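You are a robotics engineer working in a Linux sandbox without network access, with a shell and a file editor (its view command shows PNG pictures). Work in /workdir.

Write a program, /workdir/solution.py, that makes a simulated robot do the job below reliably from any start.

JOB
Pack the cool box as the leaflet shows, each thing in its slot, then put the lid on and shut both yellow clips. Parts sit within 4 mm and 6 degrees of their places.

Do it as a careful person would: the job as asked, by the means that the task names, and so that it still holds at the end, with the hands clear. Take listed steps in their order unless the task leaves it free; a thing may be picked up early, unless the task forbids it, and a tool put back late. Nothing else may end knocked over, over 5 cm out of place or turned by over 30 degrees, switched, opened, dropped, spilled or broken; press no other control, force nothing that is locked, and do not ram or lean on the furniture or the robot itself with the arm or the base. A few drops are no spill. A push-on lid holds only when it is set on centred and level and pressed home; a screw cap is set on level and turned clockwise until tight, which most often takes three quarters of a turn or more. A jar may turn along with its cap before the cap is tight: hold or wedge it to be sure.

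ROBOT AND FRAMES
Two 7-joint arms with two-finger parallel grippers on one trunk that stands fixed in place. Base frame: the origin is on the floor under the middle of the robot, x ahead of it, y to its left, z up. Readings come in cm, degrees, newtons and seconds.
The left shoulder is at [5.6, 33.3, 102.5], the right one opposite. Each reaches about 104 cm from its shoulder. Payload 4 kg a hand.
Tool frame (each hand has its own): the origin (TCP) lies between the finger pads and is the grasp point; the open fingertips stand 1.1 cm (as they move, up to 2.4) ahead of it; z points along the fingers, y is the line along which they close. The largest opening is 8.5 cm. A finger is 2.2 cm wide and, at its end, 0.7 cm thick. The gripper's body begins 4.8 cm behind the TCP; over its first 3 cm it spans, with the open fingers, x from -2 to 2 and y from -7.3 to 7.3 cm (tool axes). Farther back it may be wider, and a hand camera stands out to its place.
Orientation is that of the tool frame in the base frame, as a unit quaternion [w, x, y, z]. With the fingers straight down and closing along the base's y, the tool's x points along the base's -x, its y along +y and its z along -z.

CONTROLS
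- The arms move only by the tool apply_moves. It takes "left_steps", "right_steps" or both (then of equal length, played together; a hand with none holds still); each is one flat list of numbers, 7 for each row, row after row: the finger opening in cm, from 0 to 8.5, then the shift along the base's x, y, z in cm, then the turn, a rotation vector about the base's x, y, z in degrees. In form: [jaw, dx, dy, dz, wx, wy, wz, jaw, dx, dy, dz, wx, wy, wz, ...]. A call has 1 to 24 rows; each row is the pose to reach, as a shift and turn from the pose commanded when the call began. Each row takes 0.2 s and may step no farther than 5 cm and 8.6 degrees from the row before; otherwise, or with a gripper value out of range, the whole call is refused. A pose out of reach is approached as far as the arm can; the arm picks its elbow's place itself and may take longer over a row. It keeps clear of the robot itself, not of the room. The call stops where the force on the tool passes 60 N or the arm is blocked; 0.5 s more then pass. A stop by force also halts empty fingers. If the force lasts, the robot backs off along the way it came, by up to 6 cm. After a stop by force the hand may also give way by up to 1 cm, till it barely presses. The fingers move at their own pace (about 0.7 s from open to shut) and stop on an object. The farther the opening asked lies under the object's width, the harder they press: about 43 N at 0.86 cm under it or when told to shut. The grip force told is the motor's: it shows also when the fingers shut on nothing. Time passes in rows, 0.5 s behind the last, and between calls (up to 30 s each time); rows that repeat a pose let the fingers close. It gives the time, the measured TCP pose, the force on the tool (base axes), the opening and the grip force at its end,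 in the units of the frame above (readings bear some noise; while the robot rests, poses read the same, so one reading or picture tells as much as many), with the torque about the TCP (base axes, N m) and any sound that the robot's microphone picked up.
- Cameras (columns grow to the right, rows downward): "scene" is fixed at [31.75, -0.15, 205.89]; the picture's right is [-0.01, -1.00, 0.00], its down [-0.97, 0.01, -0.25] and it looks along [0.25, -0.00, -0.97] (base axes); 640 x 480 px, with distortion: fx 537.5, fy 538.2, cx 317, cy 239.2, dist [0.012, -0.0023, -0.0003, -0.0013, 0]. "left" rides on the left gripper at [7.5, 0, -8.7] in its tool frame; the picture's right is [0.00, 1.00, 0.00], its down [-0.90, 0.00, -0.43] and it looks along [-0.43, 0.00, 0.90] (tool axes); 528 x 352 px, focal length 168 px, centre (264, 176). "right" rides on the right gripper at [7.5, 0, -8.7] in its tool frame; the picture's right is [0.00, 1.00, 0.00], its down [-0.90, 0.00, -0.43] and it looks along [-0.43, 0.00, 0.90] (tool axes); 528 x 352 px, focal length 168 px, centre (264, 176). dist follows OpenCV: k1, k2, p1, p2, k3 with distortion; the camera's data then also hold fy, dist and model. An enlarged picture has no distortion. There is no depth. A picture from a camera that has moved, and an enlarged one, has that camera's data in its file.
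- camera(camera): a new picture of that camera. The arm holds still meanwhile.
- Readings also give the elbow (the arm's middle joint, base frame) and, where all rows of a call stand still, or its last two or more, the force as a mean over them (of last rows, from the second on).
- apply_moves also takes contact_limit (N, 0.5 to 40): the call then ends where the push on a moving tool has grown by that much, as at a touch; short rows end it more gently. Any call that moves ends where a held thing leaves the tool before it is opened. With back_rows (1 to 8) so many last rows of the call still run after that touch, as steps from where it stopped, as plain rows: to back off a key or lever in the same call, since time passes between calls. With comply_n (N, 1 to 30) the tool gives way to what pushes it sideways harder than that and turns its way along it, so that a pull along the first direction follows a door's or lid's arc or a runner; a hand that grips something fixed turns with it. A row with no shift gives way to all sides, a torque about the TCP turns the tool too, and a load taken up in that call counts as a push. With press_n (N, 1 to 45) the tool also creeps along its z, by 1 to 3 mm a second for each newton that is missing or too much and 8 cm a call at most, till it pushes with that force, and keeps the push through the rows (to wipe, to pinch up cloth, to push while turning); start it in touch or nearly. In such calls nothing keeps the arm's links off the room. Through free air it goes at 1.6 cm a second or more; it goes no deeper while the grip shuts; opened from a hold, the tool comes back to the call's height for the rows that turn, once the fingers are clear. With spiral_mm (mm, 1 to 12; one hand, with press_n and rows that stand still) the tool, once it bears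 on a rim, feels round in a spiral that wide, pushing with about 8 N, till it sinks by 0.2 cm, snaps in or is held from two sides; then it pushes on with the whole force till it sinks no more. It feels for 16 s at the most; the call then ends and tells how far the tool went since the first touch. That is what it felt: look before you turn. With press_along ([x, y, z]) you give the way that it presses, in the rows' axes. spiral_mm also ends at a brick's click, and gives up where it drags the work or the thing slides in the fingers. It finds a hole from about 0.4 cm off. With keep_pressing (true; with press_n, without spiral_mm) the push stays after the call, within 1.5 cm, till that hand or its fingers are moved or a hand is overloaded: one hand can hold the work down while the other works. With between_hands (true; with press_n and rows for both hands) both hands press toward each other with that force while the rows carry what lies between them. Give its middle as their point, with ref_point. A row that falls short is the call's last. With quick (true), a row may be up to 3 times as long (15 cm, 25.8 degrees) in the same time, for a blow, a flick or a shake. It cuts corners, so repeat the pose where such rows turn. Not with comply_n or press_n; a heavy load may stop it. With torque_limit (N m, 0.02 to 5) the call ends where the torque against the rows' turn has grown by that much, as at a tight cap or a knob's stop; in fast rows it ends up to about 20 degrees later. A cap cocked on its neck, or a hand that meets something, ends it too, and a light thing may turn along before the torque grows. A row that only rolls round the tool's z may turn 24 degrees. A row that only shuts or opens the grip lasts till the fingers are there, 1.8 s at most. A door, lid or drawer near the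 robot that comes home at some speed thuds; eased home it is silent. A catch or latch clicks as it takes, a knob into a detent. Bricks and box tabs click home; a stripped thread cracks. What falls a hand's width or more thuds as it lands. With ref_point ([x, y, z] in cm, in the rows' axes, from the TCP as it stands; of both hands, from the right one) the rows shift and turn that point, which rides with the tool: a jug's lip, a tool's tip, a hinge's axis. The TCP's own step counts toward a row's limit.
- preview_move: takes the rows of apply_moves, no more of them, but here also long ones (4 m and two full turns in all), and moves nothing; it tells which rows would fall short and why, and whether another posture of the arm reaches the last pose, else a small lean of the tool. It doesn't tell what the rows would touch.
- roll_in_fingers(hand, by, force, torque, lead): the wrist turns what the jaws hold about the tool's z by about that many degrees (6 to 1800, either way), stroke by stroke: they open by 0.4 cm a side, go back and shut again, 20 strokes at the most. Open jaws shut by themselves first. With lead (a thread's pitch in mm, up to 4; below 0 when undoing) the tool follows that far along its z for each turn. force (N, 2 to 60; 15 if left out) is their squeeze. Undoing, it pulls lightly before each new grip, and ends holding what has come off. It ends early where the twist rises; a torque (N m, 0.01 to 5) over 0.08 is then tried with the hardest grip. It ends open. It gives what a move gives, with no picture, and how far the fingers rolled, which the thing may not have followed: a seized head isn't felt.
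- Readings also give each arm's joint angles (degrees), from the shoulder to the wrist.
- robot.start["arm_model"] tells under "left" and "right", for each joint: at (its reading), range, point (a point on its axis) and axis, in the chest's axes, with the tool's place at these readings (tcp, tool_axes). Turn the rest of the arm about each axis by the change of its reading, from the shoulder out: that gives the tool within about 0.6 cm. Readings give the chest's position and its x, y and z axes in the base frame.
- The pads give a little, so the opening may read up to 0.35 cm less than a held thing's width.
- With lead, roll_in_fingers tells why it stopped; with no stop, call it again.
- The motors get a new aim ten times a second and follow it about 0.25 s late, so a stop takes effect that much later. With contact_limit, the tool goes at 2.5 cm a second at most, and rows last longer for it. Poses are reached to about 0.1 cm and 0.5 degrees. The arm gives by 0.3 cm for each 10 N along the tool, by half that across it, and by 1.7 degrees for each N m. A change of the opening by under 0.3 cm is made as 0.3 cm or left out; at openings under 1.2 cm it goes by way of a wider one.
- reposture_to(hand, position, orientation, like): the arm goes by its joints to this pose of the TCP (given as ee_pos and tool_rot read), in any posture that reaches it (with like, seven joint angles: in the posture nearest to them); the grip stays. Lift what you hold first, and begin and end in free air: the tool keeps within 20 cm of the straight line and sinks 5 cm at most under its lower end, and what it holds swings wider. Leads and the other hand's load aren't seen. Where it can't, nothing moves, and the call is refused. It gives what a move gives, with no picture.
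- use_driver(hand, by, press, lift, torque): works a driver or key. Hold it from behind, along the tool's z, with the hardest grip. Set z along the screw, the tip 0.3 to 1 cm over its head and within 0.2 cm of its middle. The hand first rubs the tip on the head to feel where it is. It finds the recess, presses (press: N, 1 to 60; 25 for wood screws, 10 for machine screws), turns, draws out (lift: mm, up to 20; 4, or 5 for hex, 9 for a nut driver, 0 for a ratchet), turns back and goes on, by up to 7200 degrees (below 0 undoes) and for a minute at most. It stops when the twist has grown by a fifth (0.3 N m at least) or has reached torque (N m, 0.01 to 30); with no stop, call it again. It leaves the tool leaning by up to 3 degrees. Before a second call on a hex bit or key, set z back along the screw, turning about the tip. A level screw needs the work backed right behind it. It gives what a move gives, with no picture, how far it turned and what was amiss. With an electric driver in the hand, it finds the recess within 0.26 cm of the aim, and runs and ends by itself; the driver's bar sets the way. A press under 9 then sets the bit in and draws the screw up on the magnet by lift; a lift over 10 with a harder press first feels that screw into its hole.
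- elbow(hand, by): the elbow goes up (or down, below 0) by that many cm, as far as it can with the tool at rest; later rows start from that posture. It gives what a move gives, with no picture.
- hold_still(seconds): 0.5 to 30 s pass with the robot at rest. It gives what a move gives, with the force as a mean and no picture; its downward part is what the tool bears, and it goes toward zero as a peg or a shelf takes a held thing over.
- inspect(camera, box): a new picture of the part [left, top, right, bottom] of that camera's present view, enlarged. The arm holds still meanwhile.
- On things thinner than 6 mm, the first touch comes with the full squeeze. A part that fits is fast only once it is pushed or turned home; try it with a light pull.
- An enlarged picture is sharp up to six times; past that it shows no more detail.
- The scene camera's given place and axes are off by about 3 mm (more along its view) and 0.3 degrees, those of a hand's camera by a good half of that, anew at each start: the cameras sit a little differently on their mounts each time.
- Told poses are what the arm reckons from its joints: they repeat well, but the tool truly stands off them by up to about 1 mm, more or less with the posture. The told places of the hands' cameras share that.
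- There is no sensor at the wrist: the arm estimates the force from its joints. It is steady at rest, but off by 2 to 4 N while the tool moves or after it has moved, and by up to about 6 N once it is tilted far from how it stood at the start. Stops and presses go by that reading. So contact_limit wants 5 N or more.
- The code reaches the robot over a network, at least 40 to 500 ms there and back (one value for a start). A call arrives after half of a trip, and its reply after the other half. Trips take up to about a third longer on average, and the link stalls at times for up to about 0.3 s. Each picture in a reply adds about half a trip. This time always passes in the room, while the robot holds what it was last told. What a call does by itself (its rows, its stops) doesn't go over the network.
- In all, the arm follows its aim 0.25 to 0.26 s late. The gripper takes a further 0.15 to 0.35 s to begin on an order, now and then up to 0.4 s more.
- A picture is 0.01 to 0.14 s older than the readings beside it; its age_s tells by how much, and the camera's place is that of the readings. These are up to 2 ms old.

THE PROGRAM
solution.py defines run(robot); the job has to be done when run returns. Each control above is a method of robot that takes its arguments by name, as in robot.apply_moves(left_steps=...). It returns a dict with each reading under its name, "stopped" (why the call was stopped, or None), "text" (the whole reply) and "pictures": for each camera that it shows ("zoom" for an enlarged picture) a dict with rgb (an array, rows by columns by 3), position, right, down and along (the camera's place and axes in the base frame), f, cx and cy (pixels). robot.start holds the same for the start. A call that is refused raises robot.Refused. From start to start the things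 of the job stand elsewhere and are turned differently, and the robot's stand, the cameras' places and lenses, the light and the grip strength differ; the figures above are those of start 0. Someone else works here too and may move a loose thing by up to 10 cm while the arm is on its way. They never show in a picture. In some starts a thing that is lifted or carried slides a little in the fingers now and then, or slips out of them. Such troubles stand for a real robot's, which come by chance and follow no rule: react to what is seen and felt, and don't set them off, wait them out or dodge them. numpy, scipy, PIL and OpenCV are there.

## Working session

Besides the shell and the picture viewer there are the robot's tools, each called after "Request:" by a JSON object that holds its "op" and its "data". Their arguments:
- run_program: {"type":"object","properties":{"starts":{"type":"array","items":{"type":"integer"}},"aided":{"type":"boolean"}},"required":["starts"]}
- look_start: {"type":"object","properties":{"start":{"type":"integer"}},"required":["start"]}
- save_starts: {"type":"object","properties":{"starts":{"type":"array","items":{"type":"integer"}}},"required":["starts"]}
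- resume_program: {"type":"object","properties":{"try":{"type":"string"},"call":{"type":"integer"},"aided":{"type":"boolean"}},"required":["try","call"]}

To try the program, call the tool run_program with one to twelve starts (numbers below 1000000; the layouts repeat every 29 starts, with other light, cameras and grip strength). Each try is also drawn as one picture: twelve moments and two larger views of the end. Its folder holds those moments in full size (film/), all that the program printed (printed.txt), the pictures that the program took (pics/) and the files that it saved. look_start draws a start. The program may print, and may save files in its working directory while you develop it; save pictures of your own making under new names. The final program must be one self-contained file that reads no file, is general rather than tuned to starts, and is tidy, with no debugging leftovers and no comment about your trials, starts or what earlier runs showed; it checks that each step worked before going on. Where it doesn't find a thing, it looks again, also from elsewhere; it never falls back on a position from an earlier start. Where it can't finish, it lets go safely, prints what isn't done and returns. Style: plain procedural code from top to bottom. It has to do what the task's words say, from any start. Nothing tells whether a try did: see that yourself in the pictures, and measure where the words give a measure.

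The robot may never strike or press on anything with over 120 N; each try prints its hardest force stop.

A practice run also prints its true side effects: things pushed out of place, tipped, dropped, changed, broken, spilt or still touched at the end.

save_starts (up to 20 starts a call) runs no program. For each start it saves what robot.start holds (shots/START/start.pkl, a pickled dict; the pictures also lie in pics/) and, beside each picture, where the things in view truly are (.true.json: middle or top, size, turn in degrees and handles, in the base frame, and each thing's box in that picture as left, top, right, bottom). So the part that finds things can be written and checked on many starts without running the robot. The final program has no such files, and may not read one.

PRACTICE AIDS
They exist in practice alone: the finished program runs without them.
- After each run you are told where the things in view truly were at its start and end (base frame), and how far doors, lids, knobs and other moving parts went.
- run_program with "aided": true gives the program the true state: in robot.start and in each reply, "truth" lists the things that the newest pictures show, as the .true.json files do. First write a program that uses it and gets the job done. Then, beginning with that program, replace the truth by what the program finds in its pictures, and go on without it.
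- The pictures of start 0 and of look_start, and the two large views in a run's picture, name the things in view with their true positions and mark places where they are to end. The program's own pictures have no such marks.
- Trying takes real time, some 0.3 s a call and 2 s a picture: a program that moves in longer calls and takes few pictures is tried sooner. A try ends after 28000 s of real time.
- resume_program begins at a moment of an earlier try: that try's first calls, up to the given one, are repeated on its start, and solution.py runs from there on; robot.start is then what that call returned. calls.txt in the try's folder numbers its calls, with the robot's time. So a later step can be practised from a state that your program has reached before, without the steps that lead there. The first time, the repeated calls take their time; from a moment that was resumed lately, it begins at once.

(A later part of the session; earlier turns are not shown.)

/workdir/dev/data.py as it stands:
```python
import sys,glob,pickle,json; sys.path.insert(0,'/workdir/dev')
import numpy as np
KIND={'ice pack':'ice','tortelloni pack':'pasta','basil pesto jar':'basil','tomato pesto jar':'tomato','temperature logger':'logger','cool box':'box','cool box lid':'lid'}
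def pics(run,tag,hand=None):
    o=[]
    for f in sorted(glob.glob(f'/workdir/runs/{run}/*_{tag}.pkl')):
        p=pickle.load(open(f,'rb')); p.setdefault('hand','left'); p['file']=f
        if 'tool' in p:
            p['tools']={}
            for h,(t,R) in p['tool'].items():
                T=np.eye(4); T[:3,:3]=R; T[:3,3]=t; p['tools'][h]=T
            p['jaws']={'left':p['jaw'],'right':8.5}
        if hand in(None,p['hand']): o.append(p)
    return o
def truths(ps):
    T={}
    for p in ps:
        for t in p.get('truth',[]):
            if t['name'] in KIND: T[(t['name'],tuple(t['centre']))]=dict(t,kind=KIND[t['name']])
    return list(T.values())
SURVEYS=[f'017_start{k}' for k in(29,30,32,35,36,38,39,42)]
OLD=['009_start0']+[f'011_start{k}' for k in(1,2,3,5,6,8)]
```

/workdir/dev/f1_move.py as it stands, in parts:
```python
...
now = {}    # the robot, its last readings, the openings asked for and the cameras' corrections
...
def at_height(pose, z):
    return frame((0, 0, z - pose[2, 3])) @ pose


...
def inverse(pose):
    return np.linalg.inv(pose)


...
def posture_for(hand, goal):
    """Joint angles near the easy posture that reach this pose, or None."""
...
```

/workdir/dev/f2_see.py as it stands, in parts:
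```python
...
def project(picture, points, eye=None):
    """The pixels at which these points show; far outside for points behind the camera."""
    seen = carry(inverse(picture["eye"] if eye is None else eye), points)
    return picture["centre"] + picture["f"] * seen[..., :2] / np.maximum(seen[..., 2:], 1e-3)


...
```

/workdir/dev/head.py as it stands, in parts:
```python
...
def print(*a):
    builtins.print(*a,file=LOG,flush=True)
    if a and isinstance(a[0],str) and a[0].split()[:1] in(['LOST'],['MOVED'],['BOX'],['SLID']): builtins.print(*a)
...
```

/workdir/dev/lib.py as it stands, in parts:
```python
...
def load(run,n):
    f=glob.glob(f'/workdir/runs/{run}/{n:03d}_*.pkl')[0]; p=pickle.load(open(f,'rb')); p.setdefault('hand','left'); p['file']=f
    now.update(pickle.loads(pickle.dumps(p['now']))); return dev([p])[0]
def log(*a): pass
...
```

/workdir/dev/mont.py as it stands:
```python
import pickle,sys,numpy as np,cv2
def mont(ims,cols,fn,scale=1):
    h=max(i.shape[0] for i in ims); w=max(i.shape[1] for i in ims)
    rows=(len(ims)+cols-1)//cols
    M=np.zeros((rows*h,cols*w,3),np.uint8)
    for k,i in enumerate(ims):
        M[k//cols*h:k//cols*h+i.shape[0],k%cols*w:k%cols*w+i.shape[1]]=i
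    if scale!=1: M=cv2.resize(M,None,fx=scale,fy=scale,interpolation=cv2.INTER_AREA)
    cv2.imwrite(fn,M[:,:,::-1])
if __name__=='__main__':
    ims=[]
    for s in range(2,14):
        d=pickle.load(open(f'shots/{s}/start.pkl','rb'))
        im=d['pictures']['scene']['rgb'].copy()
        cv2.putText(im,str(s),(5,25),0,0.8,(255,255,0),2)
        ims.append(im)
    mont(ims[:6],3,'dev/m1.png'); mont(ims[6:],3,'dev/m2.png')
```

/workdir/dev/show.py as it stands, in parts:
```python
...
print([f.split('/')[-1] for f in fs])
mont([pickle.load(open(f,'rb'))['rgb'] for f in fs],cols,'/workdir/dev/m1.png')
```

```bash
cd /workdir; ls runs | tail -14; for s in 153 154; do echo == $s; grep -n -v "survey\|follow\|  held\|hover\|around" runs/026_start$s/log.txt | cut -c1-260 | tail -45; done
```

```text
025_start95
025_start97
026_start145
026_start146
026_start147
026_start148
026_start149
026_start150
026_start151
026_start152
026_start153
026_start154
026_start155
026_start156
== 153
86:[291/36]    move left [ 0.   0.   2.5  0.  -0.   0. ] {}  ['left hand out of reach, approached as far as the arm can: row 1 (row 1: joint 4 at its end (1 is at the shoulder); short by 0.7 cm and 0.0 degrees)'] [74.77, 37.58, 98.17] [-3.0, 68.3, -3.4, 1.1, 5
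88:[298/37]   seated logger 0.00 err [  63.8 -313.9   42. ] yaw -30.2 tilt 0.0/90 [0. 0. 0.]
90:[300/38]   seated logger 0.00 err [  63.3 -314.7   42. ] yaw -30.1 tilt 0.0/90 [ 0. -0.  0.]
99:[308/41] grip pasta 0.27 1.2 [86.5 37.1 79.5] 10 30 [-0.2  0. ]
102:[329/44]   grip pasta 0.84 err [-2.6  0.4  1.4] yaw 1.0 tilt 0.4/90 5.15 16.7 [ 1.4  0.  -3.1  0.  -0.1  0.1] [-0.7 -0.   0.2  0.  -0.1  0. ]
103:[351/44]    move left [ 0.  -0.  -2.2 -0.1 -0.3 -0.5] {'contact_limit': 6} stopped in row 10 (left hand): the force on the tool changed by as muc [] [57.05, 38.13, 84.68] [-40.6, 52.3, -34.9, 81.3, -1.9, 60.8, 106.5]
112:[370/47] grip edgewise logger 2.27 3.0 [77.1 35.9 76. ] 110 45 [ 3.5 -0. ]
113:[370/47] grip ice 0.21 1.2 [77.  48.7 79.5] -32 30 [-0.5  0. ]
114:[370/47] grip pasta 0.25 1.2 [74.4 28.5 79.5] -2 30 [-0.2  0. ]
117:[390/50]   grip pasta 0.88 err [-1.1 -0.3  0.9] yaw 34.9 tilt 0.3/90 5.15 17.3 [-0.1  0.  -1.1 -0.  -0.6  0.1] [-0.1 -0.6  0.5  0.   0.1  0. ]
118:[411/50]    move left [ 0.  -0.1 -2.2  0.  -0.  -0.1] {'contact_limit': 6} stopped in row 8 (left hand): the force on the tool changed by as much [] [88.82, 26.04, 85.25] [6.4, 63.3, 1.9, 43.9, 1.9, 42.8, -6.9]
127:[427/53] grip edgewise logger 2.27 3.0 [77.1 36.  76. ] 109 45 [ 3.5 -0. ]
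128:[427/53] grip ice 0.21 1.2 [77.  48.7 79.5] -32 30 [-0.5  0. ]
129:[427/53] grip pasta 0.25 1.2 [88.8 26.  79.5] 0 30 [-0.2  0. ]
130:[427/53] grip ice 0.33 1.2 [63.1 25.2 79.5] -92 30 [-0.5  0. ]
131:[427/53] grip ice 0.22 1.2 [75.1 20.6 79.5] -15 30 [-0.5  0. ]
132:[427/53] grip pasta 0.33 1.2 [56.8 37.7 79.5] -91 30 [-0.2  0. ]
133:[427/53] TROUBLE the hand cannot get at the temperature logger
135:[437/55]   seated logger 0.00 err [  63.8 -314.1   42. ] yaw -30.2 tilt 0.0/90 [0. 0. 0.]
137:[439/56]   seated logger 0.00 err [  63.7 -314.3   42. ] yaw -30.1 tilt 0.0/90 [-0. -0.  0.]
146:[447/59] grip edgewise logger 2.27 3.0 [77.1 36.  76. ] 109 45 [ 3.5 -0. ]
147:[447/59] grip ice 0.21 1.2 [77.  48.7 79.5] -32 30 [-0.5  0. ]
148:[447/59] grip pasta 0.25 1.2 [88.8 26.  79.5] 0 30 [-0.2  0. ]
149:[447/59] grip ice 0.33 1.2 [63.1 25.2 79.5] -92 30 [-0.5  0. ]
150:[447/59] grip ice 0.22 1.2 [75.1 20.6 79.5] -15 30 [-0.5  0. ]
151:[447/59] grip pasta 0.33 1.2 [57.  37.7 79.5] -91 30 [-0.2  0. ]
152:[447/59] TROUBLE the hand cannot get at the temperature logger
154:[457/61]   seated logger 0.00 err [  63.5 -314.1   42. ] yaw -30.2 tilt 0.0/90 [0. 0. 0.]
156:[458/62]   seated logger 0.00 err [  63.5 -314.5   42. ] yaw -30.1 tilt 0.0/90 [-0.  0.  0.]
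165:[466/65] grip edgewise logger 2.27 3.0 [77. 36. 76.] 109 45 [ 3.5 -0. ]
166:[466/65] grip ice 0.21 1.2 [77.  48.7 79.5] -32 30 [-0.5  0. ]
167:[466/65] grip pasta 0.25 1.2 [88.8 26.  79.5] 0 30 [-0.2  0. ]
168:[466/65] grip ice 0.33 1.2 [63.1 25.2 79.5] -92 30 [-0.5  0. ]
169:[466/65] grip ice 0.22 1.2 [75.1 20.6 79.5] -15 30 [-0.5  0. ]
170:[466/65] grip pasta 0.33 1.2 [56.9 37.6 79.5] -89 30 [-0.2  0. ]
171:[466/65] TROUBLE the hand cannot get at the temperature logger
173:[476/67]   seated logger 0.00 err [  63.8 -313.9   42. ] yaw -30.2 tilt 0.0/90 [0. 0. 0.]
175:[478/68]   seated logger 0.00 err [  63.5 -314.    42. ] yaw -30.1 tilt 0.0/90 [0. 0. 0.]
184:[486/71] grip edgewise logger 2.27 3.0 [77.1 36.  76. ] 109 45 [ 3.5 -0. ]
185:[486/71] grip ice 0.21 1.2 [77.  48.7 79.5] -32 30 [-0.5  0. ]
186:[486/71] grip pasta 0.25 1.2 [88.8 26.  79.5] 0 30 [-0.2  0. ]
187:[486/71] grip ice 0.33 1.2 [63.1 25.2 79.5] -92 30 [-0.5  0. ]
188:[486/71] grip ice 0.22 1.2 [75.2 20.6 79.5] -15 30 [-0.5  0. ]
189:[486/71] grip pasta 0.33 1.2 [57.  37.7 79.5] -91 30 [-0.2  0. ]
190:[486/71] TROUBLE the hand cannot get at the temperature logger
== 154
2:[19/2]   cal box 1.00 err [-1.5 -0.1  0. ] yaw 0.5 tilt 0.0/0 [ 0.   0.  -0.2] [ 0.   -0.02  0.  ]
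3:[19/2] DONE measure the cool box with the left camera
15:[28/5] grip basil -1.0 0.0 [53.8 41.2 78. ] -25 50 [-1.2  0. ]
18:[52/8]   grip basil 0.85 err [-2.6 -1.1  0.3] yaw -1.8 tilt 0.4/0 5.12 40.0 [ 1.2  0.  -2.1 -0.   0.3  0. ] [-0.6 -0.6 -0.   0.  -0.1  0. ]
22:[86/10] down [0 0] [ 0.03 -0.07  0.04] [-3.9, 1.8, 7.6] [0.14, 0.09, 0.22]
24:[98/11]   seated basil 0.83 err [-2.9 -0.5  2.7] yaw -1.6 tilt 0.0/0 [-0.5 -0.8  2.7]
25:[98/11] DONE pack slot 1 (basil pesto jar)
36:[106/14] grip tomato -0.97 0.0 [52.8 29.9 78. ] -40 45 [-1.1  0. ]
39:[130/17]   grip tomato 0.97 err [-1.6 -0.4  0.2] yaw -41.1 tilt 0.2/0 5.12 39.9 [ 0.6  0.  -2.4  0.   0.2  0. ] [-0.1 -0.8 -0.8  0.  -0.4  0. ]
43:[164/19] down [0 0] [0.08 0.04 0.02] [0.9, 2.6, 7.0] [0.04, 0.02, 0.27]
45:[175/20]   seated tomato 0.99 err [-3.1 -0.8  2.6] yaw -41.6 tilt 0.0/0 [0.1 1.  2.6]
46:[175/20] DONE pack slot 2 (tomato pesto jar)
56:[183/23] grip basil -1.0 0.0 [57.5 20.1 78. ] -25 45 [-1.1  0. ]
59:[206/26]   grip basil 0.95 err [-2.3 -0.3  0.4] yaw -36.5 tilt 0.3/0 5.08 39.1 [ 0.8  0.  -1.5  0.  -0.1  0. ] [-0.2 -0.5  0.2  0.   0.2  0. ]
63:[239/28] down [0 0] [0.07 0.02 0.04] [0.3, 1.3, 6.6] [0.33, 0.22, 0.09]
65:[250/29]   seated basil 0.97 err [-3.2 -1.   2.4] yaw -35.6 tilt 0.0/0 [-0.5  0.1  2.4]
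66:[250/29] DONE pack slot 3 (basil pesto jar)
75:[258/32] grip logger -0.87 0.0 [60.  43.9 78.4] -87 30 [-0.9  0. ]
78:[284/35]   grip logger 0.44 err [-1.  -0.6  0.2] yaw 0.2 tilt 0.4/0 1.6 39.5 [-0.3  0.  -2.5 -0.  -0.   0.1] [-1.3 -0.4 -0.4  0.   0.3  0. ]
79:[294/35] DROPPED (0, -32, 0)
80:[297/35] TROUBLE the temperature logger slipped out of the fingers
82:[310/37]   seated logger 0.00 err [ 100.2 -417.9   54. ] yaw 25.3 tilt 0.0/90 [-0. -0.  0.]
84:[312/38]   seated logger 0.00 err [ 100.3 -417.    54. ] yaw 25.4 tilt 0.0/90 [-0.  0.  0.]
93:[320/41] grip flat logger 0.99 1.4 [58.8 47.6 74.8] -108 25 [-2.8  0. ]
96:[352/44]   grip flat logger 0.85 err [-1.6 -0.1  0.6] yaw 40.3 tilt 0.3/90 4.0 39.8 [ 0.6  0.  -0.9  0.   0.3 -0.1] [-0.6  0.1  0.1  0.   0.1  0. ]
97:[354/44]    move left [ 0.   0.  18.7  0.  -0.  -0. ] {} stopped in row 7 (left hand): the held thing left the tool; the comman [] [59.98, 50.39, 83.71] [-37.1, 62.2, -26.6, 52.7, 4.1, 84.3, 128.2]
106:[376/47] grip flat logger 0.45 1.3 [59.  47.8 74.8] -101 35 [-3.1  0. ]
109:[407/50]   grip flat logger 0.80 err [-1.6 -0.2  0.2] yaw 26.1 tilt 0.1/90 4.0 40.2 [ 0.2  0.  -0.2  0.  -0.1 -0. ] [ 0.1  0.1  1.5  0.  -0.4  0. ]
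110:[415/50]    move left [ 0.   0.  10.4 -0.  -0.  -0. ] {}  ['left hand out of reach, approached as far as the arm can: row 5 (row 5: joint 6 at its end (1 is at the shoulder); short by 0.7 cm and 0.0 degrees)'] [60.04, 50.87, 101.93] [-37.1, 62.8, -36.5, 21
111:[420/50]    move left [ -0.8  -0.8   3.3 -10.7 -98.6 -98.2] {}  ['left hand out of reach, approached as far as the arm can: row 19 (row 19: joint 6, 7 at its end (1 is at the shoulder); short by 0.3 cm and 8.0 degrees)'] [59.29, 50.15, 104.33] [-50.0, 85.2
112:[421/50]    move left [ -0.2  -0.2   0.7  -2.4 -22.  -21.9] {}  ['left hand out of reach, approached as far as the arm can: row 1 (row 1: joint 6, 7 at its end (1 is at the shoulder); short by 0.2 cm and 5.0 degrees)'] [59.24, 50.13, 104.3] [-50.1, 85.2, -
113:[422/50]    move left [ -0.2  -0.2  -7.6  -5.2 -51.8 -52.4] {}  ['left hand out of reach, approached as far as the arm can: row 2 (row 2: joint 6, 7 at its end (1 is at the shoulder); short by 0.3 cm and 3.0 degrees)'] [59.11, 49.95, 104.11] [-49.8, 86.1, 
114:[430/50]    move left [  0.    0.  -11.5   0.   -0.    0. ] {'contact_limit': 6}  ['left hand out of reach, approached as far as the arm can: row 11 (row 11: joint 6, 7 at its end (1 is at the shoulder); short by 0.6 cm and 0.0 degrees)'] [59.02, 49.75, 93
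115:[432/50]    move left [ 0.   0.  -5.8  0.  -0.   0. ] {'contact_limit': 6}  ['left hand out of reach, approached as far as the arm can: row 7 (row 7: joint 6, 7 at its end (1 is at the shoulder); short by 0.5 cm and 0.0 degrees)'] [58.85, 49.59, 90.8] [-49
124:[455/53] grip flat logger 0.21 1.2 [58.5 50.5 74.8] -28 45 [-3.4  0. ]
127:[483/56]   grip flat logger 0.84 err [-1.3 -0.8  0.3] yaw -10.5 tilt 0.2/90 4.0 40.3 [ 0.3  0.  -0.9  0.   0.1  0.2] [ 0.1 -0.5  0.6  0.   0.   0. ]
128:[492/56]    move left [ 0.   0.  10.7 -0.  -0.  -0. ] {} stopped in row 9 (left hand): the held thing left the tool; the comman ['heard: thud'] [55.67, 52.19, 106.08] [-87.0, 37.9, -71.0, 95.0, -2.0, 43.3, 59.4]
137:[517/59] grip flat logger 0.21 1.2 [53.4 53.3 74.8] -29 45 [-3.4  0. ]
140:[547/62]   grip flat logger 0.84 err [-1.4 -0.6  0.2] yaw 5.4 tilt 0.3/90 4.0 39.9 [ 0.   0.  -0.8  0.  -0.3 -0.1] [-0.1 -0.4  0.2  0.   0.1  0. ]
141:[574/62]    move left [ 0.1 -0.  -2.1  0.4 -0.   0. ] {'contact_limit': 6} stopped in row 9 (left hand): the force on the tool changed by as much [] [55.09, 48.18, 81.99] [10.4, 49.3, 4.1, 96.8, 53.7, 55.7, 42.2]
150:[592/65] grip logger -0.95 0.0 [54.9 50.6 78.4] -1 30 [-0.9  0. ]
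153:[615/68]   grip logger 0.82 err [-2.2 -1.4  0. ] yaw 0.3 tilt 0.2/180 1.6 39.8 [ 0.   0.   0.6 -0.   0.1  0. ] [ 0.1 -0.8 -0.5  0.   0.1  0. ]
157:[649/70] down [0 0] [ 0.03 -0.04  1.68] [-0.6, -0.2, -1.7] [-0.32, -0.2, -0.03]
159:[658/71]   seated logger 0.96 err [-3.   0.2  1.1] yaw 0.3 tilt 0.0/180 [-0.5 -0.4  1.1]
160:[658/71] DONE pack slot 4 (temperature logger)
```

```bash
cd /workdir; cat dev/x_fall.py; for s in 150 156; do echo == $s; grep -n -v "survey\|follow\|  held\|hover\|around" runs/026_start$s/log.txt | cut -c1-260 | tail -38; done
```

```text
_carry_over=carry_over; _done=[0]
def carry_over(hand,pose):
    if now['held'][hand]['kind']=='logger' and not _done[0]:
        _done[0]=1; rng=np.random.default_rng(int(now['readings']['clock']*100))
        t=tool_pose(hand); move(hand,frame((0,0,3))@t,2.0); h=held_pose(hand)
        a=[(0,-32,0),(0,32,0),(20,0,0),(-20,0,0),(14,-10,0)][rng.integers(5)]
        move(hand,frame((0,0,1))@h@frame((0,0,2.5),a)@frame((0,0,-2.5))@inverse(now['held'][hand]['pose']),1.0,contact_limit=8)
        set_opening(hand,3.2); move(hand,frame((0,0,8))@tool_pose(hand),2.0); set_opening(hand,0.4); log('DROPPED',a)
    return _carry_over(hand,pose)
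_pack=pack
def pack(index):
    if index>3: raise SystemExit
    return _pack(index)
_run=run
def run(robot):
    try: _run(robot)
    except SystemExit: pass
== 150
37:[101/14] grip tomato -1.0 0.0 [55.2 28.8 78. ] -25 45 [-1.1  0. ]
40:[125/17]   grip tomato 0.94 err [-2.   1.5  0.5] yaw -21.7 tilt 0.1/0 5.15 24.3 [ 0.8  0.  -2.7 -0.   0.2 -0. ] [ 0.5  0.7  0.6  0.  -0.4  0. ]
44:[161/19] down [0 0] [ 0.06 -0.03  0.09] [-3.1, -0.1, 7.3] [0.17, -0.2, 0.03]
46:[172/20]   seated tomato 0.97 err [-2.1  1.4  2.9] yaw -21.0 tilt 0.0/0 [-0.4  0.2  2.9]
47:[172/20] DONE pack slot 2 (tomato pesto jar)
57:[180/23] grip basil -0.97 0.0 [53.3 20.  78. ] -40 45 [-1.1  0. ]
60:[202/26]   grip basil 0.90 err [-1.1  1.3  0.1] yaw -28.5 tilt 0.2/0 5.12 25.1 [ 1.1 -0.  -2.3 -0.   0.2  0. ] [-0.1  1.1 -0.1  0.  -0.   0. ]
64:[233/28] down [0 0] [0.04 0.02 0.08] [-4.5, 3.1, 7.7] [0.17, -0.29, 0.18]
66:[243/29]   seated basil 0.97 err [-3.1 -0.4  6.2] yaw -28.0 tilt 0.0/0 [-1.  -1.2  6.2]
67:[243/29] DONE pack slot 3 (basil pesto jar)
76:[252/32] grip logger -0.1 0.05 [69.2 38.1 78.4] -92 25 [-0.7  0. ]
79:[277/35]   grip logger 0.82 err [-0.9  0.9 -1.4] yaw -0.4 tilt 0.0/0 1.6 25.5 [ 0.3  0.   1.7 -0.   0.3  0.2] [-0.5  0.6 -0.1  0.   0.3  0. ]
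80:[287/35] DROPPED (20, 0, 0)
81:[290/35] TROUBLE the temperature logger slipped out of the fingers
83:[302/37]   seated logger 0.00 err [ 117.4 -332.9   42. ] yaw -26.0 tilt 0.0/90 [ 0. -0.  0.]
85:[304/38]   seated logger 0.00 err [ 118.  -333.1   42. ] yaw -26.0 tilt 0.0/90 [-0.  0.  0.]
94:[312/41] grip edgewise logger 0.28 1.2 [69.  40.7 76. ] -67 45 [-3.5  0. ]
95:[312/41] grip ice 0.25 1.2 [65.9 48.3 79.5] 2 30 [-0.5  0. ]
98:[331/44]   grip ice 0.86 err [-1.3  2.6  0.5] yaw 0.4 tilt 0.0/1 2.21 25.0 [ 0.4  0.  -1.7 -0.  -0.4  0.1] [ 0.1  1.3 -0.3  0.   0.2  0. ]
99:[352/44]    move left [ 0.   0.  -2.2 -0.3  0.2 -0.3] {'contact_limit': 6} stopped in row 10 (left hand): the force on the tool changed by as muc [] [54.88, 42.55, 85.45] [-44.7, 50.9, -32.4, 81.3, -3.9, 64.1, 112.6]
108:[372/47] grip edgewise logger 0.28 1.2 [69.  40.7 76. ] -67 45 [-3.5  0. ]
111:[402/50]   grip edgewise logger 0.93 err [-1.7  1.  -0.1] yaw 0.2 tilt 0.2/90 1.6 24.8 [ 0.4  0.  -0.5 -0.   0.1 -0.4] [ 0.2  1.2 -0.1  0.   0.1  0. ]
112:[411/50]    move left [ -0.5  -2.1   0.  -20.6  99.7  99.7] {} stopped in row 4 (left hand): the held thing left the tool; the comman ['heard: thud'] [67.74, 43.92, 105.98] [-43.7, 50.7, -38.4, 49.4, -15.0, 82.8, 79.8]
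121:[432/53] grip pasta 1.03 1.2 [74.9 29.7 79.5] -1 30 [-0.2  0. ]
124:[454/56]   grip pasta 0.89 err [-2.5  2.3  0.6] yaw 11.3 tilt 0.1/90 5.24 9.4 [ 1.6 -0.  -2.2  0.  -1.1 -0.4] [ 0.1  2.1 -0.2  0.  -0.2  0. ]
125:[475/56]    move left [-0.   0.  -2.2  0.1 -0.1  0.4] {'contact_limit': 6} stopped in row 10 (left hand): the force on the tool changed by as muc [] [84.76, 47.82, 84.64] [-15.4, 59.5, -5.3, 54.2, -4.1, 37.3, 16.3]
134:[491/59] grip flat logger 2.17 1.4 [68.4 36.1 74.8] 3 25 [-2.8  0. ]
135:[491/59] grip ice 0.32 1.2 [63.1 29.5 79.5] -87 30 [-0.5  0. ]
138:[516/62]   grip ice 0.79 err [-2.6  1.4  0.1] yaw -0.2 tilt 0.1/1 2.21 24.6 [ 0.8  0.  -1.2 -0.  -1.1  0.2] [-1.   0.6  0.3  0.   0.1  0. ]
139:[536/62]    move left [-0.1 -0.  -2.2  0.4  0.1 -0. ] {'contact_limit': 6} stopped in row 9 (left hand): the force on the tool changed by as much [] [62.5, 21.94, 85.43] [22.4, 34.2, 10.3, 109.1, 15.1, 8.5, -29.7]
148:[552/65] grip flat logger 2.2 1.4 [68.4 36.1 74.8] 3 25 [-2.8  0. ]
151:[578/68]   grip flat logger 0.76 err [-1.2  1.8  0.2] yaw -20.1 tilt 0.1/90 4.03 25.1 [ 0.7 -0.   0.1 -0.   0.2 -0.3] [-0.2  1.2  0.7  0.  -0.   0. ]
152:[604/68]    move left [ 0.1  0.  -2.1  0.1 -0.4 -0.1] {'contact_limit': 6} stopped in row 9 (left hand): the force on the tool changed by as much [] [65.1, 38.18, 81.33] [-34.2, 79.3, -15.1, 43.5, -40.1, 94.2, -52.6]
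161:[621/71] grip logger -0.95 0.0 [65.1 36.2 78.4] 1 30 [-0.9  0. ]
164:[642/74]   grip logger 0.91 err [-1.   2.5 -0.2] yaw -0.3 tilt 0.2/1 1.6 24.5 [ 0.1  0.   1.5 -0.   0.   0.1] [0.2 1.8 0.1 0.  0.1 0. ]
168:[674/76] down [0 0] [ 0.03 -0.01  1.58] [0.3, -0.6, 0.0] [-0.05, 0.15, 0.07]
170:[683/77]   seated logger 0.82 err [-2.2  1.9 -1.5] yaw 1.0 tilt 0.0/0 [-0.8 -0.5 -1.5]
171:[683/77] DONE pack slot 4 (temperature logger)
== 156
61:[194/27] down [0 0] [ 0.03  0.06 -0.05] [-0.6, 2.7, 1.2] [0.04, -0.33, 0.05]
63:[205/28]   seated tomato 1.00 err [-1.2 -1.2  1.1] yaw -36.8 tilt 0.0/0 [-1.1  0.5  1.1]
64:[205/28] DONE pack slot 2 (tomato pesto jar)
74:[212/31] grip basil -1.0 0.0 [56.3 19.7 78. ] -25 45 [-1.1  0. ]
77:[234/34]   grip basil 0.90 err [-0.1 -0.9  0.3] yaw 32.1 tilt 0.1/0 5.09 35.8 [ 0.5  0.  -1.8  0.   0.3 -0. ] [ 0.4 -0.3 -0.1  0.  -0.2  0. ]
81:[263/36] down [0 0] [0.03 0.01 0.05] [-2.3, 2.6, 7.2] [0.05, -0.02, -0.11]
83:[273/37]   seated basil 0.84 err [-1.9 -1.4  3.4] yaw 32.2 tilt 0.0/0 [-1.  -0.8  3.4]
84:[273/37] DONE pack slot 3 (basil pesto jar)
93:[281/40] grip logger -0.87 0.0 [64.1 37.9 78.4] -88 30 [-0.9  0. ]
96:[304/43]   grip logger 0.40 err [ 1.1 -1.4  0.2] yaw 0.7 tilt 0.2/0 1.6 36.2 [-0.4  0.  -3.4  0.  -0.   0. ] [-0.1 -0.8 -0.3  0.  -0.2  0. ]
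97:[313/43] DROPPED (20, 0, 0)
98:[316/43] TROUBLE the temperature logger slipped out of the fingers
100:[327/45]   seated logger 0.00 err [ 142.8 -380.4   42. ] yaw -4.8 tilt 0.0/90 [0. 0. 0.]
102:[329/46]   seated logger 0.00 err [ 142.9 -379.6   42. ] yaw -4.9 tilt 0.0/90 [-0. -0.  0.]
111:[336/49] grip edgewise logger 0.43 1.3 [65.6 44.5 76. ] -92 35 [-3.2  0. ]
112:[336/49] grip ice 0.21 1.2 [74.9 48.1 79.5] -21 30 [-0.5  0. ]
115:[357/52]   grip ice 0.85 err [-0.1 -1.4  0.1] yaw -0.7 tilt 0.3/0 2.21 35.8 [ 0.1  0.   0.4  0.  -0.9  0.3] [ 0.6 -0.6  0.6  0.  -0.2  0. ]
116:[377/52]    move left [ 0.   0.1 -2.  -0.1 -0.   0.2] {'contact_limit': 6} stopped in row 10 (left hand): the force on the tool changed by as muc [] [84.46, 50.03, 85.35] [-17.5, 59.4, -6.1, 53.1, -3.6, 38.6, 17.7]
125:[392/55] grip edgewise logger 0.43 1.3 [65.7 44.5 76. ] -92 35 [-3.2  0. ]
128:[422/58]   grip edgewise logger 0.68 err [-0.6 -0.9  0.1] yaw -0.1 tilt 0.2/90 1.6 36.2 [ 0.6  0.  -0.1 -0.  -0.   0.1] [-0.4 -0.5  0.4  0.  -0.2  0. ]
129:[429/58]    move left [ 0.   0.   9.4  0.  -0.   0. ] {}  ['left hand out of reach, approached as far as the arm can: row 5 (row 5: joint 6 at its end (1 is at the shoulder); short by 0.8 cm and 0.0 degrees)'] [65.73, 47.84, 102.24] [-30.8, 67.5, -41.9, 9.
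130:[434/58]    move left [ -0.6  -1.6   3.   -2.5 -99.3 -99.7] {}  ['left hand out of reach, approached as far as the arm can: row 20 (row 20: joint 6, 7 at its end (1 is at the shoulder); short by 0.3 cm and 9.0 degrees)'] [65.16, 46.49, 104.35] [-40.2, 86.8
131:[435/58]    move left [ -0.2  -0.4   0.8  -0.7 -26.2 -26.3] {}  ['left hand out of reach, approached as far as the arm can: row 1 (row 1: joint 6, 7 at its end (1 is at the shoulder); short by 0.1 cm and 6.0 degrees)'] [65.02, 46.42, 104.39] [-40.3, 87.0, 
132:[436/58]    move left [ -0.1  -0.7  -6.4  -0.8 -52.2 -52.6] {}  ['left hand out of reach, approached as far as the arm can: row 2 (row 2: joint 6, 7 at its end (1 is at the shoulder); short by 0.3 cm and 3.0 degrees)'] [64.86, 46.22, 104.29] [-40.6, 87.6, 
133:[444/58]    move left [  0.    0.  -11.5   0.   -0.   -0. ] {'contact_limit': 6}  ['left hand out of reach, approached as far as the arm can: row 7 (row 7: joint 6, 7 at its end (1 is at the shoulder); short by 0.6 cm and 0.0 degrees)'] [64.76, 46.11, 95.4
134:[446/58]    move left [ 0.   0.  -6.2  0.  -0.  -0. ] {'contact_limit': 6}  ['left hand out of reach, approached as far as the arm can: row 7 (row 7: joint 6, 7 at its end (1 is at the shoulder); short by 0.5 cm and 0.0 degrees)'] [64.58, 45.9, 93.02] [-40
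135:[449/58]    move left [0. 0. 0. 0. 0. 0.] {}  ['heard: thud'] [64.58, 45.9, 93.02] [-40.2, 102.7, -158.2, 57.1, 95.8, 116.9, 175.4]
144:[469/61] grip flat logger 2.52 3.0 [66.2 37.9 74.8] 164 45 [ 3.4 -0. ]
147:[494/64]   grip flat logger 0.83 err [-0.5  0.6  0.2] yaw 4.8 tilt 0.1/90 4.0 35.7 [-0.3  0.  -0.9 -0.   0.2  0.3] [-1.4 -0.2 -0.6  0.   0.   0. ]
148:[518/64]    move left [ 0.1  0.1 -2.2 -0.4  0.1  0.5] {'contact_limit': 6} stopped in row 10 (left hand): the force on the tool changed by as muc [] [55.01, 34.48, 76.7] [60.4, 91.8, 87.7, 90.1, -50.3, 67.8, -69.6]
157:[536/67] grip flat logger 0.43 1.2 [55.  37.8 74.8] 89 45 [-3.4  0. ]
160:[564/70]   grip flat logger 0.67 err [ 0.9 -0.3 -0. ] yaw 17.1 tilt 0.4/90 4.0 35.8 [ 0.5  0.  -1.   0.  -0.2  0.2] [ 0.6  0.2 -0.4  0.   0.2  0. ]
161:[595/70]    move left [-0.   0.  -2.2  0.   0.1  0.3] {'contact_limit': 6} stopped in row 10 (left hand): the force on the tool changed by as muc [] [54.97, 36.2, 81.82] [21.1, 51.7, 0.5, 90.3, 46.0, 65.8, 39.4]
170:[612/73] grip logger -0.95 0.0 [55.  37.9 78.4] -1 30 [-0.9  0. ]
173:[632/76]   grip logger 0.84 err [-0.1  0.  -0.1] yaw -0.1 tilt 0.1/180 1.6 35.8 [-0.2  0.  -1.7 -0.   0.   0. ] [-0.5 -0.4 -0.5  0.   0.1  0. ]
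177:[661/78] down [0 0] [0.03 0.04 1.58] [-1.1, 0.3, 1.6] [0.12, 0.1, 0.05]
179:[670/79]   seated logger 0.91 err [-1.6 -1.5  4.6] yaw 0.2 tilt 0.0/180 [-1.4 -0.7  4.6]
180:[670/79] DONE pack slot 4 (temperature logger)
```

```bash
cd /workdir; cat dev/lib.py; grep -n "reposture" runs/026_start156/calls.txt | sed -n 1,400p | awk 'NR>=28 && NR<=46' | cut -c1-250; for s in 145 146 147 148 149 150 151 152 154 155 156; do grep "seated logger" runs/026_start$s/log.txt | tail -1 | cut -c1-120; done
```

```text
import sys,time; sys.path.insert(0,'/workdir/dev')
from data import *
from mont import mont
for f in ('f1_move','f2_see','f3_task'): exec(open(f'/workdir/dev/{f}.py').read())
np.set_printoptions(precision=2,suppress=True,linewidth=200)
def reset(): now.update(balance={},mount={'left':np.eye(4),'right':np.eye(4)})
def dev(ps):
    o=[]
    for p in ps:
        h=p['hand']; T=p['tools'][h]; q=Rotation.from_matrix(T[:3,:3]).as_quat()
        now['readings']={h+'_ee_pos':T[:3,3],h+'_tool_rot':[q[3],*q[:3]],h+'_gripper_width':p['jaws'][h]}
        o.append(dict(develop(p,h),src=p))
    return o
def tpose(t):
    k=t['kind']; c=list(t['centre']); yaw=t['yaw']+(0 if k=='lid' else 90)
    if k=='box': c[2]=0
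    return upright(*c,yaw)
def draw(pic,kind,pose,reach=0.0,im=None):
    im=(np.clip(pic['rgb'],0,1)*255).astype(np.uint8) if im is None else im
    P,o,e,f=find_edges(kind,pose,pic,reach)
    for q,ee,ff in zip(project(pic,carry(pose,P)),e,f):
        cv2.circle(im,tuple(int(round(x)) for x in q),1,(0,255,0) if ff and np.linalg.norm(q-ee)<1 else (255,0,255),-1)
    return im
def load(run,n):
    f=glob.glob(f'/workdir/runs/{run}/{n:03d}_*.pkl')[0]; p=pickle.load(open(f,'rb')); p.setdefault('hand','left'); p['file']=f
    now.update(pickle.loads(pickle.dumps(p['now']))); return dev([p])[0]
def log(*a): pass
def note(*a): pass
def v6(d): return np.r_[d[:3,3]*10,turn_of(d)].round(1)
166:166 290.1 s reposture_to
188:188 324.8 s reposture_to
191:191 328.8 s reposture_to
193:193 331.5 s reposture_to
195:195 334.3 s reposture_to
197:197 336.2 s reposture_to
199:199 344.1 s reposture_to
222:222 384.6 s reposture_to
225:225 390.0 s reposture_to
227:227 391.9 s reposture_to
229:229 403.5 s reposture_to
255:255 461.5 s reposture_to
258:258 466.9 s reposture_to
260:260 468.8 s reposture_to
262:262 476.8 s reposture_to
287:287 529.3 s reposture_to
290:290 534.3 s reposture_to
292:292 536.2 s reposture_to
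294:294 546.5 s reposture_to
[578/66]   seated logger 0.93 err [-0.4 -4.8  3.1] yaw -0.7 tilt 0.0/180 [-1.  -0.6  3.1]
[624/68]   seated logger 0.82 err [-2.3 -0.2  4.3] yaw 0.2 tilt 0.0/0 [-1.5  0.   4.3]
[603/71]   seated logger 0.81 err [ 0.6  0.  -3.6] yaw -0.3 tilt 0.0/0 [-0.1 -0.  -3.6]
[486/53]   seated logger 0.82 err [-1.4 -0.3  0.7] yaw 0.4 tilt 0.0/0 [-1.3  0.6  0.7]
[486/53]   seated logger 0.87 err [-1.4 -2.   3.6] yaw 0.6 tilt 0.0/0 [-2.3 -0.4  3.6]
[683/77]   seated logger 0.82 err [-2.2  1.9 -1.5] yaw 1.0 tilt 0.0/0 [-0.8 -0.5 -1.5]
[440/47]   seated logger 0.83 err [-0.8 -0.7 -1.9] yaw 0.3 tilt 0.0/0 [-0.2  0.  -1.9]
[463/54]   seated logger 0.90 err [-0.7 -1.2  2.9] yaw 0.5 tilt 0.0/0 [-1.9 -1.   2.9]
[658/71]   seated logger 0.96 err [-3.   0.2  1.1] yaw 0.3 tilt 0.0/180 [-0.5 -0.4  1.1]
[596/73]   seated logger 0.91 err [-1.4 -0.4  3.6] yaw -0.5 tilt 0.0/0 [-1.2 -1.3  3.6]
[670/79]   seated logger 0.91 err [-1.6 -1.5  4.6] yaw 0.2 tilt 0.0/180 [-1.4 -0.7  4.6]
```

```bash
cd /workdir; cat dev/mont.py; cat > dev/t_lg.py <<'E'
from lib import *
import re
ims=[]
for s in range(145,157):
    run=f'026_start{s}'
    for line in open(f'/workdir/runs/{run}/log.txt'):
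        m=re.match(r'\[\d+/(\d+)\]\s+hover ((flat |edgewise )?logger)',line)
        if m and (m.group(3) or s in (145,146,147)):
            p=load(run,int(m.group(1))); t=[t for t in p['src']['truth'] if 'logger' in t['name']]
            if not t: continue
            c=project(p,np.array([t[0]['centre']],float))[0].astype(int)
            im=np.pad(p['src']['rgb'],((150,150),(150,150),(0,0)))[c[1]+30:c[1]+270,c[0]+30:c[0]+270].copy()
            cv2.putText(im,f'{s} {m.group(1)}',(3,14),0,0.5,(255,0,255),1); ims.append(im)
print(len(ims), p['src']['rgb'].shape, t)
while len(ims)%6: ims.append(ims[0]*0)
cv2.imwrite('/workdir/dev/m1.png',np.vstack([np.hstack(ims[i:i+6]) for i in range(0,len(ims),6)])[...,::-1])
E
cd dev; python t_lg.py
```

```text
import pickle,sys,numpy as np,cv2
def mont(ims,cols,fn,scale=1):
    h=max(i.shape[0] for i in ims); w=max(i.shape[1] for i in ims)
    rows=(len(ims)+cols-1)//cols
    M=np.zeros((rows*h,cols*w,3),np.uint8)
    for k,i in enumerate(ims):
        M[k//cols*h:k//cols*h+i.shape[0],k%cols*w:k%cols*w+i.shape[1]]=i
    if scale!=1: M=cv2.resize(M,None,fx=scale,fy=scale,interpolation=cv2.INTER_AREA)
    cv2.imwrite(fn,M[:,:,::-1])
if __name__=='__main__':
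    ims=[]
    for s in range(2,14):
        d=pickle.load(open(f'shots/{s}/start.pkl','rb'))
        im=d['pictures']['scene']['rgb'].copy()
        cv2.putText(im,str(s),(5,25),0,0.8,(255,255,0),2)
        ims.append(im)
    mont(ims[:6],3,'dev/m1.png'); mont(ims[6:],3,'dev/m2.png')
25 (352, 528, 3) [{'name': 'temperature logger', 'centre': [55.0, 38.0, 74.8], 'size': [1.6, 4.0, 8.8], 'yaw': 180.0, 'tilt': 90, 'foot_top_z': [74.0, 75.6]}]
```

View /workdir/dev/m1.png

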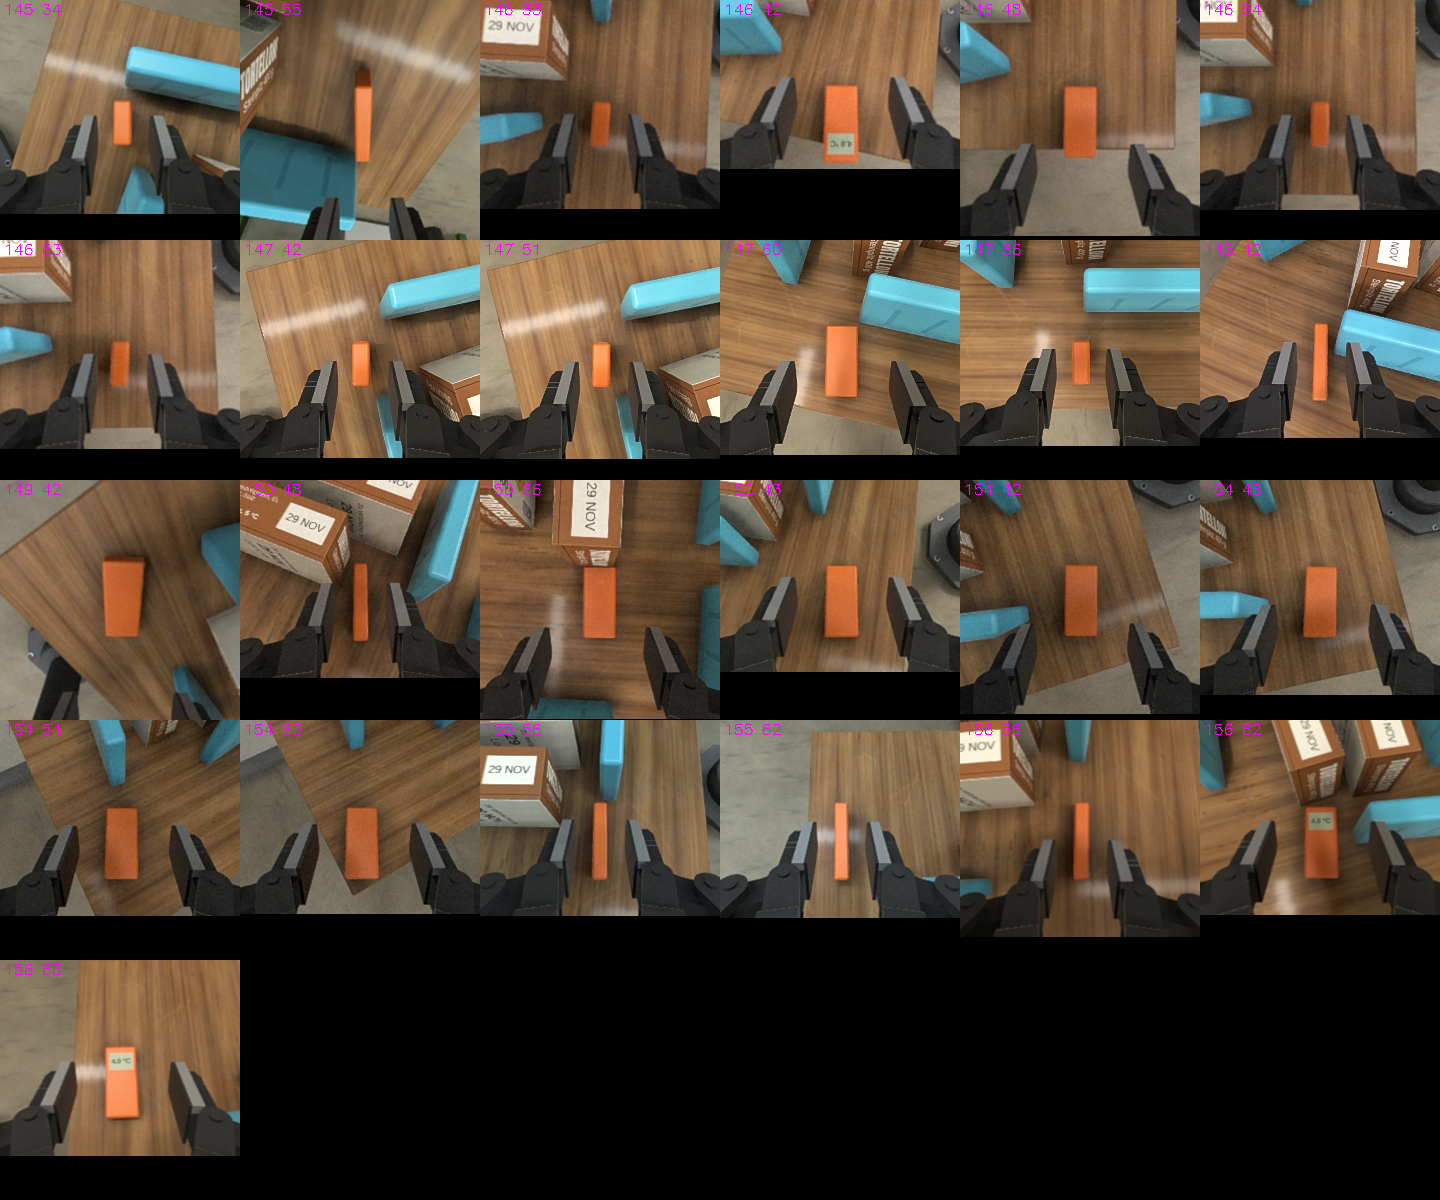

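```bash
cd /workdir; cat dev/t_fall.py; sed -n 229,245p runs/026_start156/calls.txt; sed -n 128,131p runs/026_start156/log.txt; cat runs/026_start156/printed.txt
```

```text
from lib import *
import lib,types,sys,json
rng=np.random.default_rng(int(sys.argv[1]))
W={}
def survey(hand,kinds,places):
    base=lambda k:k.split()[-1]
    return [t for t in W['t'] if base(t[0])==kinds[0]],[t for t in W['t'] if base(t[0])!=kinds[0]]
def pick(hand,kind,pose,grip,home):
    i=int(np.argmin([apart(p,pose) for k,p in W['t']])); W['log'].append((kind,pose[:2,3].round().tolist(),home[:2,3].round().tolist(),round(heading_of(home@frame(turn=(0,-90*(kind in LYING),0)))),round(180-tilt_of(grip))))
    if kind in LYING and tilt_of(home)>45:
        h=np.degrees(np.arctan2(home[1,1],home[0,1]))-(90 if kind[0]=='e' else 0); W['t'][i]=('logger',upright(*home[:3,3],h))
    else: W['t'][i]=(kind,home)
def let_go(hand): pass
lib.survey=survey; lib.pick=pick; lib.let_go=let_go
ok=n=0
for s in range(15):
    st=pickle.load(open(f'/workdir/shots/{s}/start.pkl','rb')); now['robot']=types.SimpleNamespace(start=st)
    T=json.load(open(f'/workdir/shots/{s}/pics/000_scene.true.json')); T=T if isinstance(T,list) else T['things']
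    T=[dict(t,kind=KIND[t['name']]) for t in T if t['name'] in KIND]
    now['box']=[tpose(t) for t in T if t['kind']=='box'][0]
    things=[(t['kind'],tpose(t)) for t in T if t['kind'] in('ice','pasta')]
    L=[tpose(t) for t in T if t['kind']=='logger']
    if not L or len(things)<5: print(s,'incomplete'); continue
    for rep in range(2):
        while True:
            kind=LYING[rng.integers(2)]; h=heading_of(L[0])+(90 if kind[0]=='f' else 0)+180*rng.integers(2)+rng.normal(0,25)
            pose=upright(*L[0][:2,3],TABLE+SIZES[kind][2]/2,h)@frame((-rng.uniform(1,7),rng.normal(0,1),0))
            if clearance(body_of(kind,pose),blocks_of(things))>0.1 and pose[1,3]<54: break
        W['t']=things+[(kind,pose)]; W['log']=[]; t0=time.time(); res='ok'
        try: take_for(3)
        except Trouble as t: res=str(t)
        n+=1; ok+=res=='ok'
        print(s,round(heading_of(pose)),res,W['log'],round(time.time()-t0))
print(ok,n)
229 403.5 s reposture_to
230 404.9 s apply_moves
231 407.4 s apply_moves
232 407.5 s inspect
233 408.5 s apply_moves
234 409.3 s apply_moves
235 410.1 s apply_moves
236 415.4 s apply_moves
237 418.0 s apply_moves
238 418.8 s apply_moves
239 419.6 s apply_moves
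240 419.6 s inspect
241 421.9 s apply_moves
242 421.9 s camera
243 425.6 s apply_moves
244 426.3 s apply_moves
245 427.1 s apply_moves
[422/58]   grip edgewise logger 0.68 err [-0.6 -0.9  0.1] yaw -0.1 tilt 0.2/90 1.6 36.2 [ 0.6  0.  -0.1 -0.  -0.   0.1] [-0.4 -0.5  0.4  0.  -0.2  0. ]
[429/58]    move left [ 0.   0.   9.4  0.  -0.   0. ] {}  ['left hand out of reach, approached as far as the arm can: row 5 (row 5: joint 6 at its end (1 is at the shoulder); short by 0.8 cm and 0.0 degrees)'] [65.73, 47.84, 102.24] [-30.8, 67.5, -41.9, 9.4, 4.9, 117.9, 104.0]
[434/58]    move left [ -0.6  -1.6   3.   -2.5 -99.3 -99.7] {}  ['left hand out of reach, approached as far as the arm can: row 20 (row 20: joint 6, 7 at its end (1 is at the shoulder); short by 0.3 cm and 9.0 degrees)'] [65.16, 46.49, 104.35] [-40.2, 86.8, -152.1, 41.7, 87.0, 117.4, 175.1]
[435/58]    move left [ -0.2  -0.4   0.8  -0.7 -26.2 -26.3] {}  ['left hand out of reach, approached as far as the arm can: row 1 (row 1: joint 6, 7 at its end (1 is at the shoulder); short by 0.1 cm and 6.0 degrees)'] [65.02, 46.42, 104.39] [-40.3, 87.0, -152.1, 42.3, 86.6, 117.3, 175.3]
Trouble: the tomato pesto jar is not where it was seen
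Trouble: the temperature logger slipped out of the fingers
While setting down: the held thing could not be carried across
```

```bash
cd /workdir/dev; cat > t_sw.py <<'E'
from lib import *
import types
st=pickle.load(open('/workdir/shots/11/start.pkl','rb')); now['robot']=types.SimpleNamespace(start=st)
p=load('026_start156',58); h=p['src']['now']['held']['left']; print(h['home'])
g=h['home']@inverse(h['pose']); print(g)
for z in (82,100,103,106): print(z,posture_for('left',at_height(g,z)))
p=load('026_start154',50); h=p['src']['now']['held']['left']; print(h['home'])
g=h['home']@inverse(h['pose']); print(g)
for z in (82,100,103,106): print(z,posture_for('left',at_height(g,z)))
print(st['arm_model']['left']['range'])
E
python t_sw.py; sed -n 245,256p ../runs/026_start156/calls.txt
```

```text
[[ 0.  -1.   0.  65. ]
 [ 0.   0.   1.  44. ]
 [-1.   0.   0.  78.4]
 [ 0.   0.   0.   1. ]]
[[ 0.    1.   -0.   65.  ]
 [ 0.57 -0.   -0.82 45.77]
 [-0.82  0.   -0.57 81.56]
 [ 0.    0.    0.    1.  ]]
82 [-35.94  78.4  -11.91  33.92 -34.19  99.08 -55.58]
100 [-35.86  68.28 -16.13  23.94 -35.97 112.89 -71.01]
103 None
106 None
[[ 0.  -1.   0.  59. ]
 [ 0.   0.   1.  48. ]
 [-1.   0.   0.  78.4]
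 [ 0.   0.   0.   1. ]]
[[ 0.    1.   -0.   59.  ]
 [ 0.57 -0.   -0.82 49.93]
 [-0.82  0.   -0.57 81.5 ]
 [ 0.    0.    0.    1.  ]]
82 [-41.23  73.6   -7.52  45.25 -34.65  98.39 -46.59]
100 [-41.51  61.69  -9.7   38.07 -37.78 112.29 -60.29]
103 [-41.8   60.95 -11.76  34.4  -37.73 115.   -64.17]
106 None
[[-175.0, 175.0], [-126.0, 126.0], [-175.0, 175.0], [2.0, 145.0], [-175.0, 175.0], [-117.0, 117.0], [-175.0, 175.0]]
245 427.1 s apply_moves
246 429.0 s apply_moves
247 434.5 s apply_moves
248 435.3 s apply_moves
249 436.3 s apply_moves
250 442.4 s apply_moves
251 444.4 s apply_moves
252 446.3 s apply_moves
253 449.1 s apply_moves
254 450.8 s apply_moves
255 461.5 s reposture_to
256 464.1 s apply_moves
```

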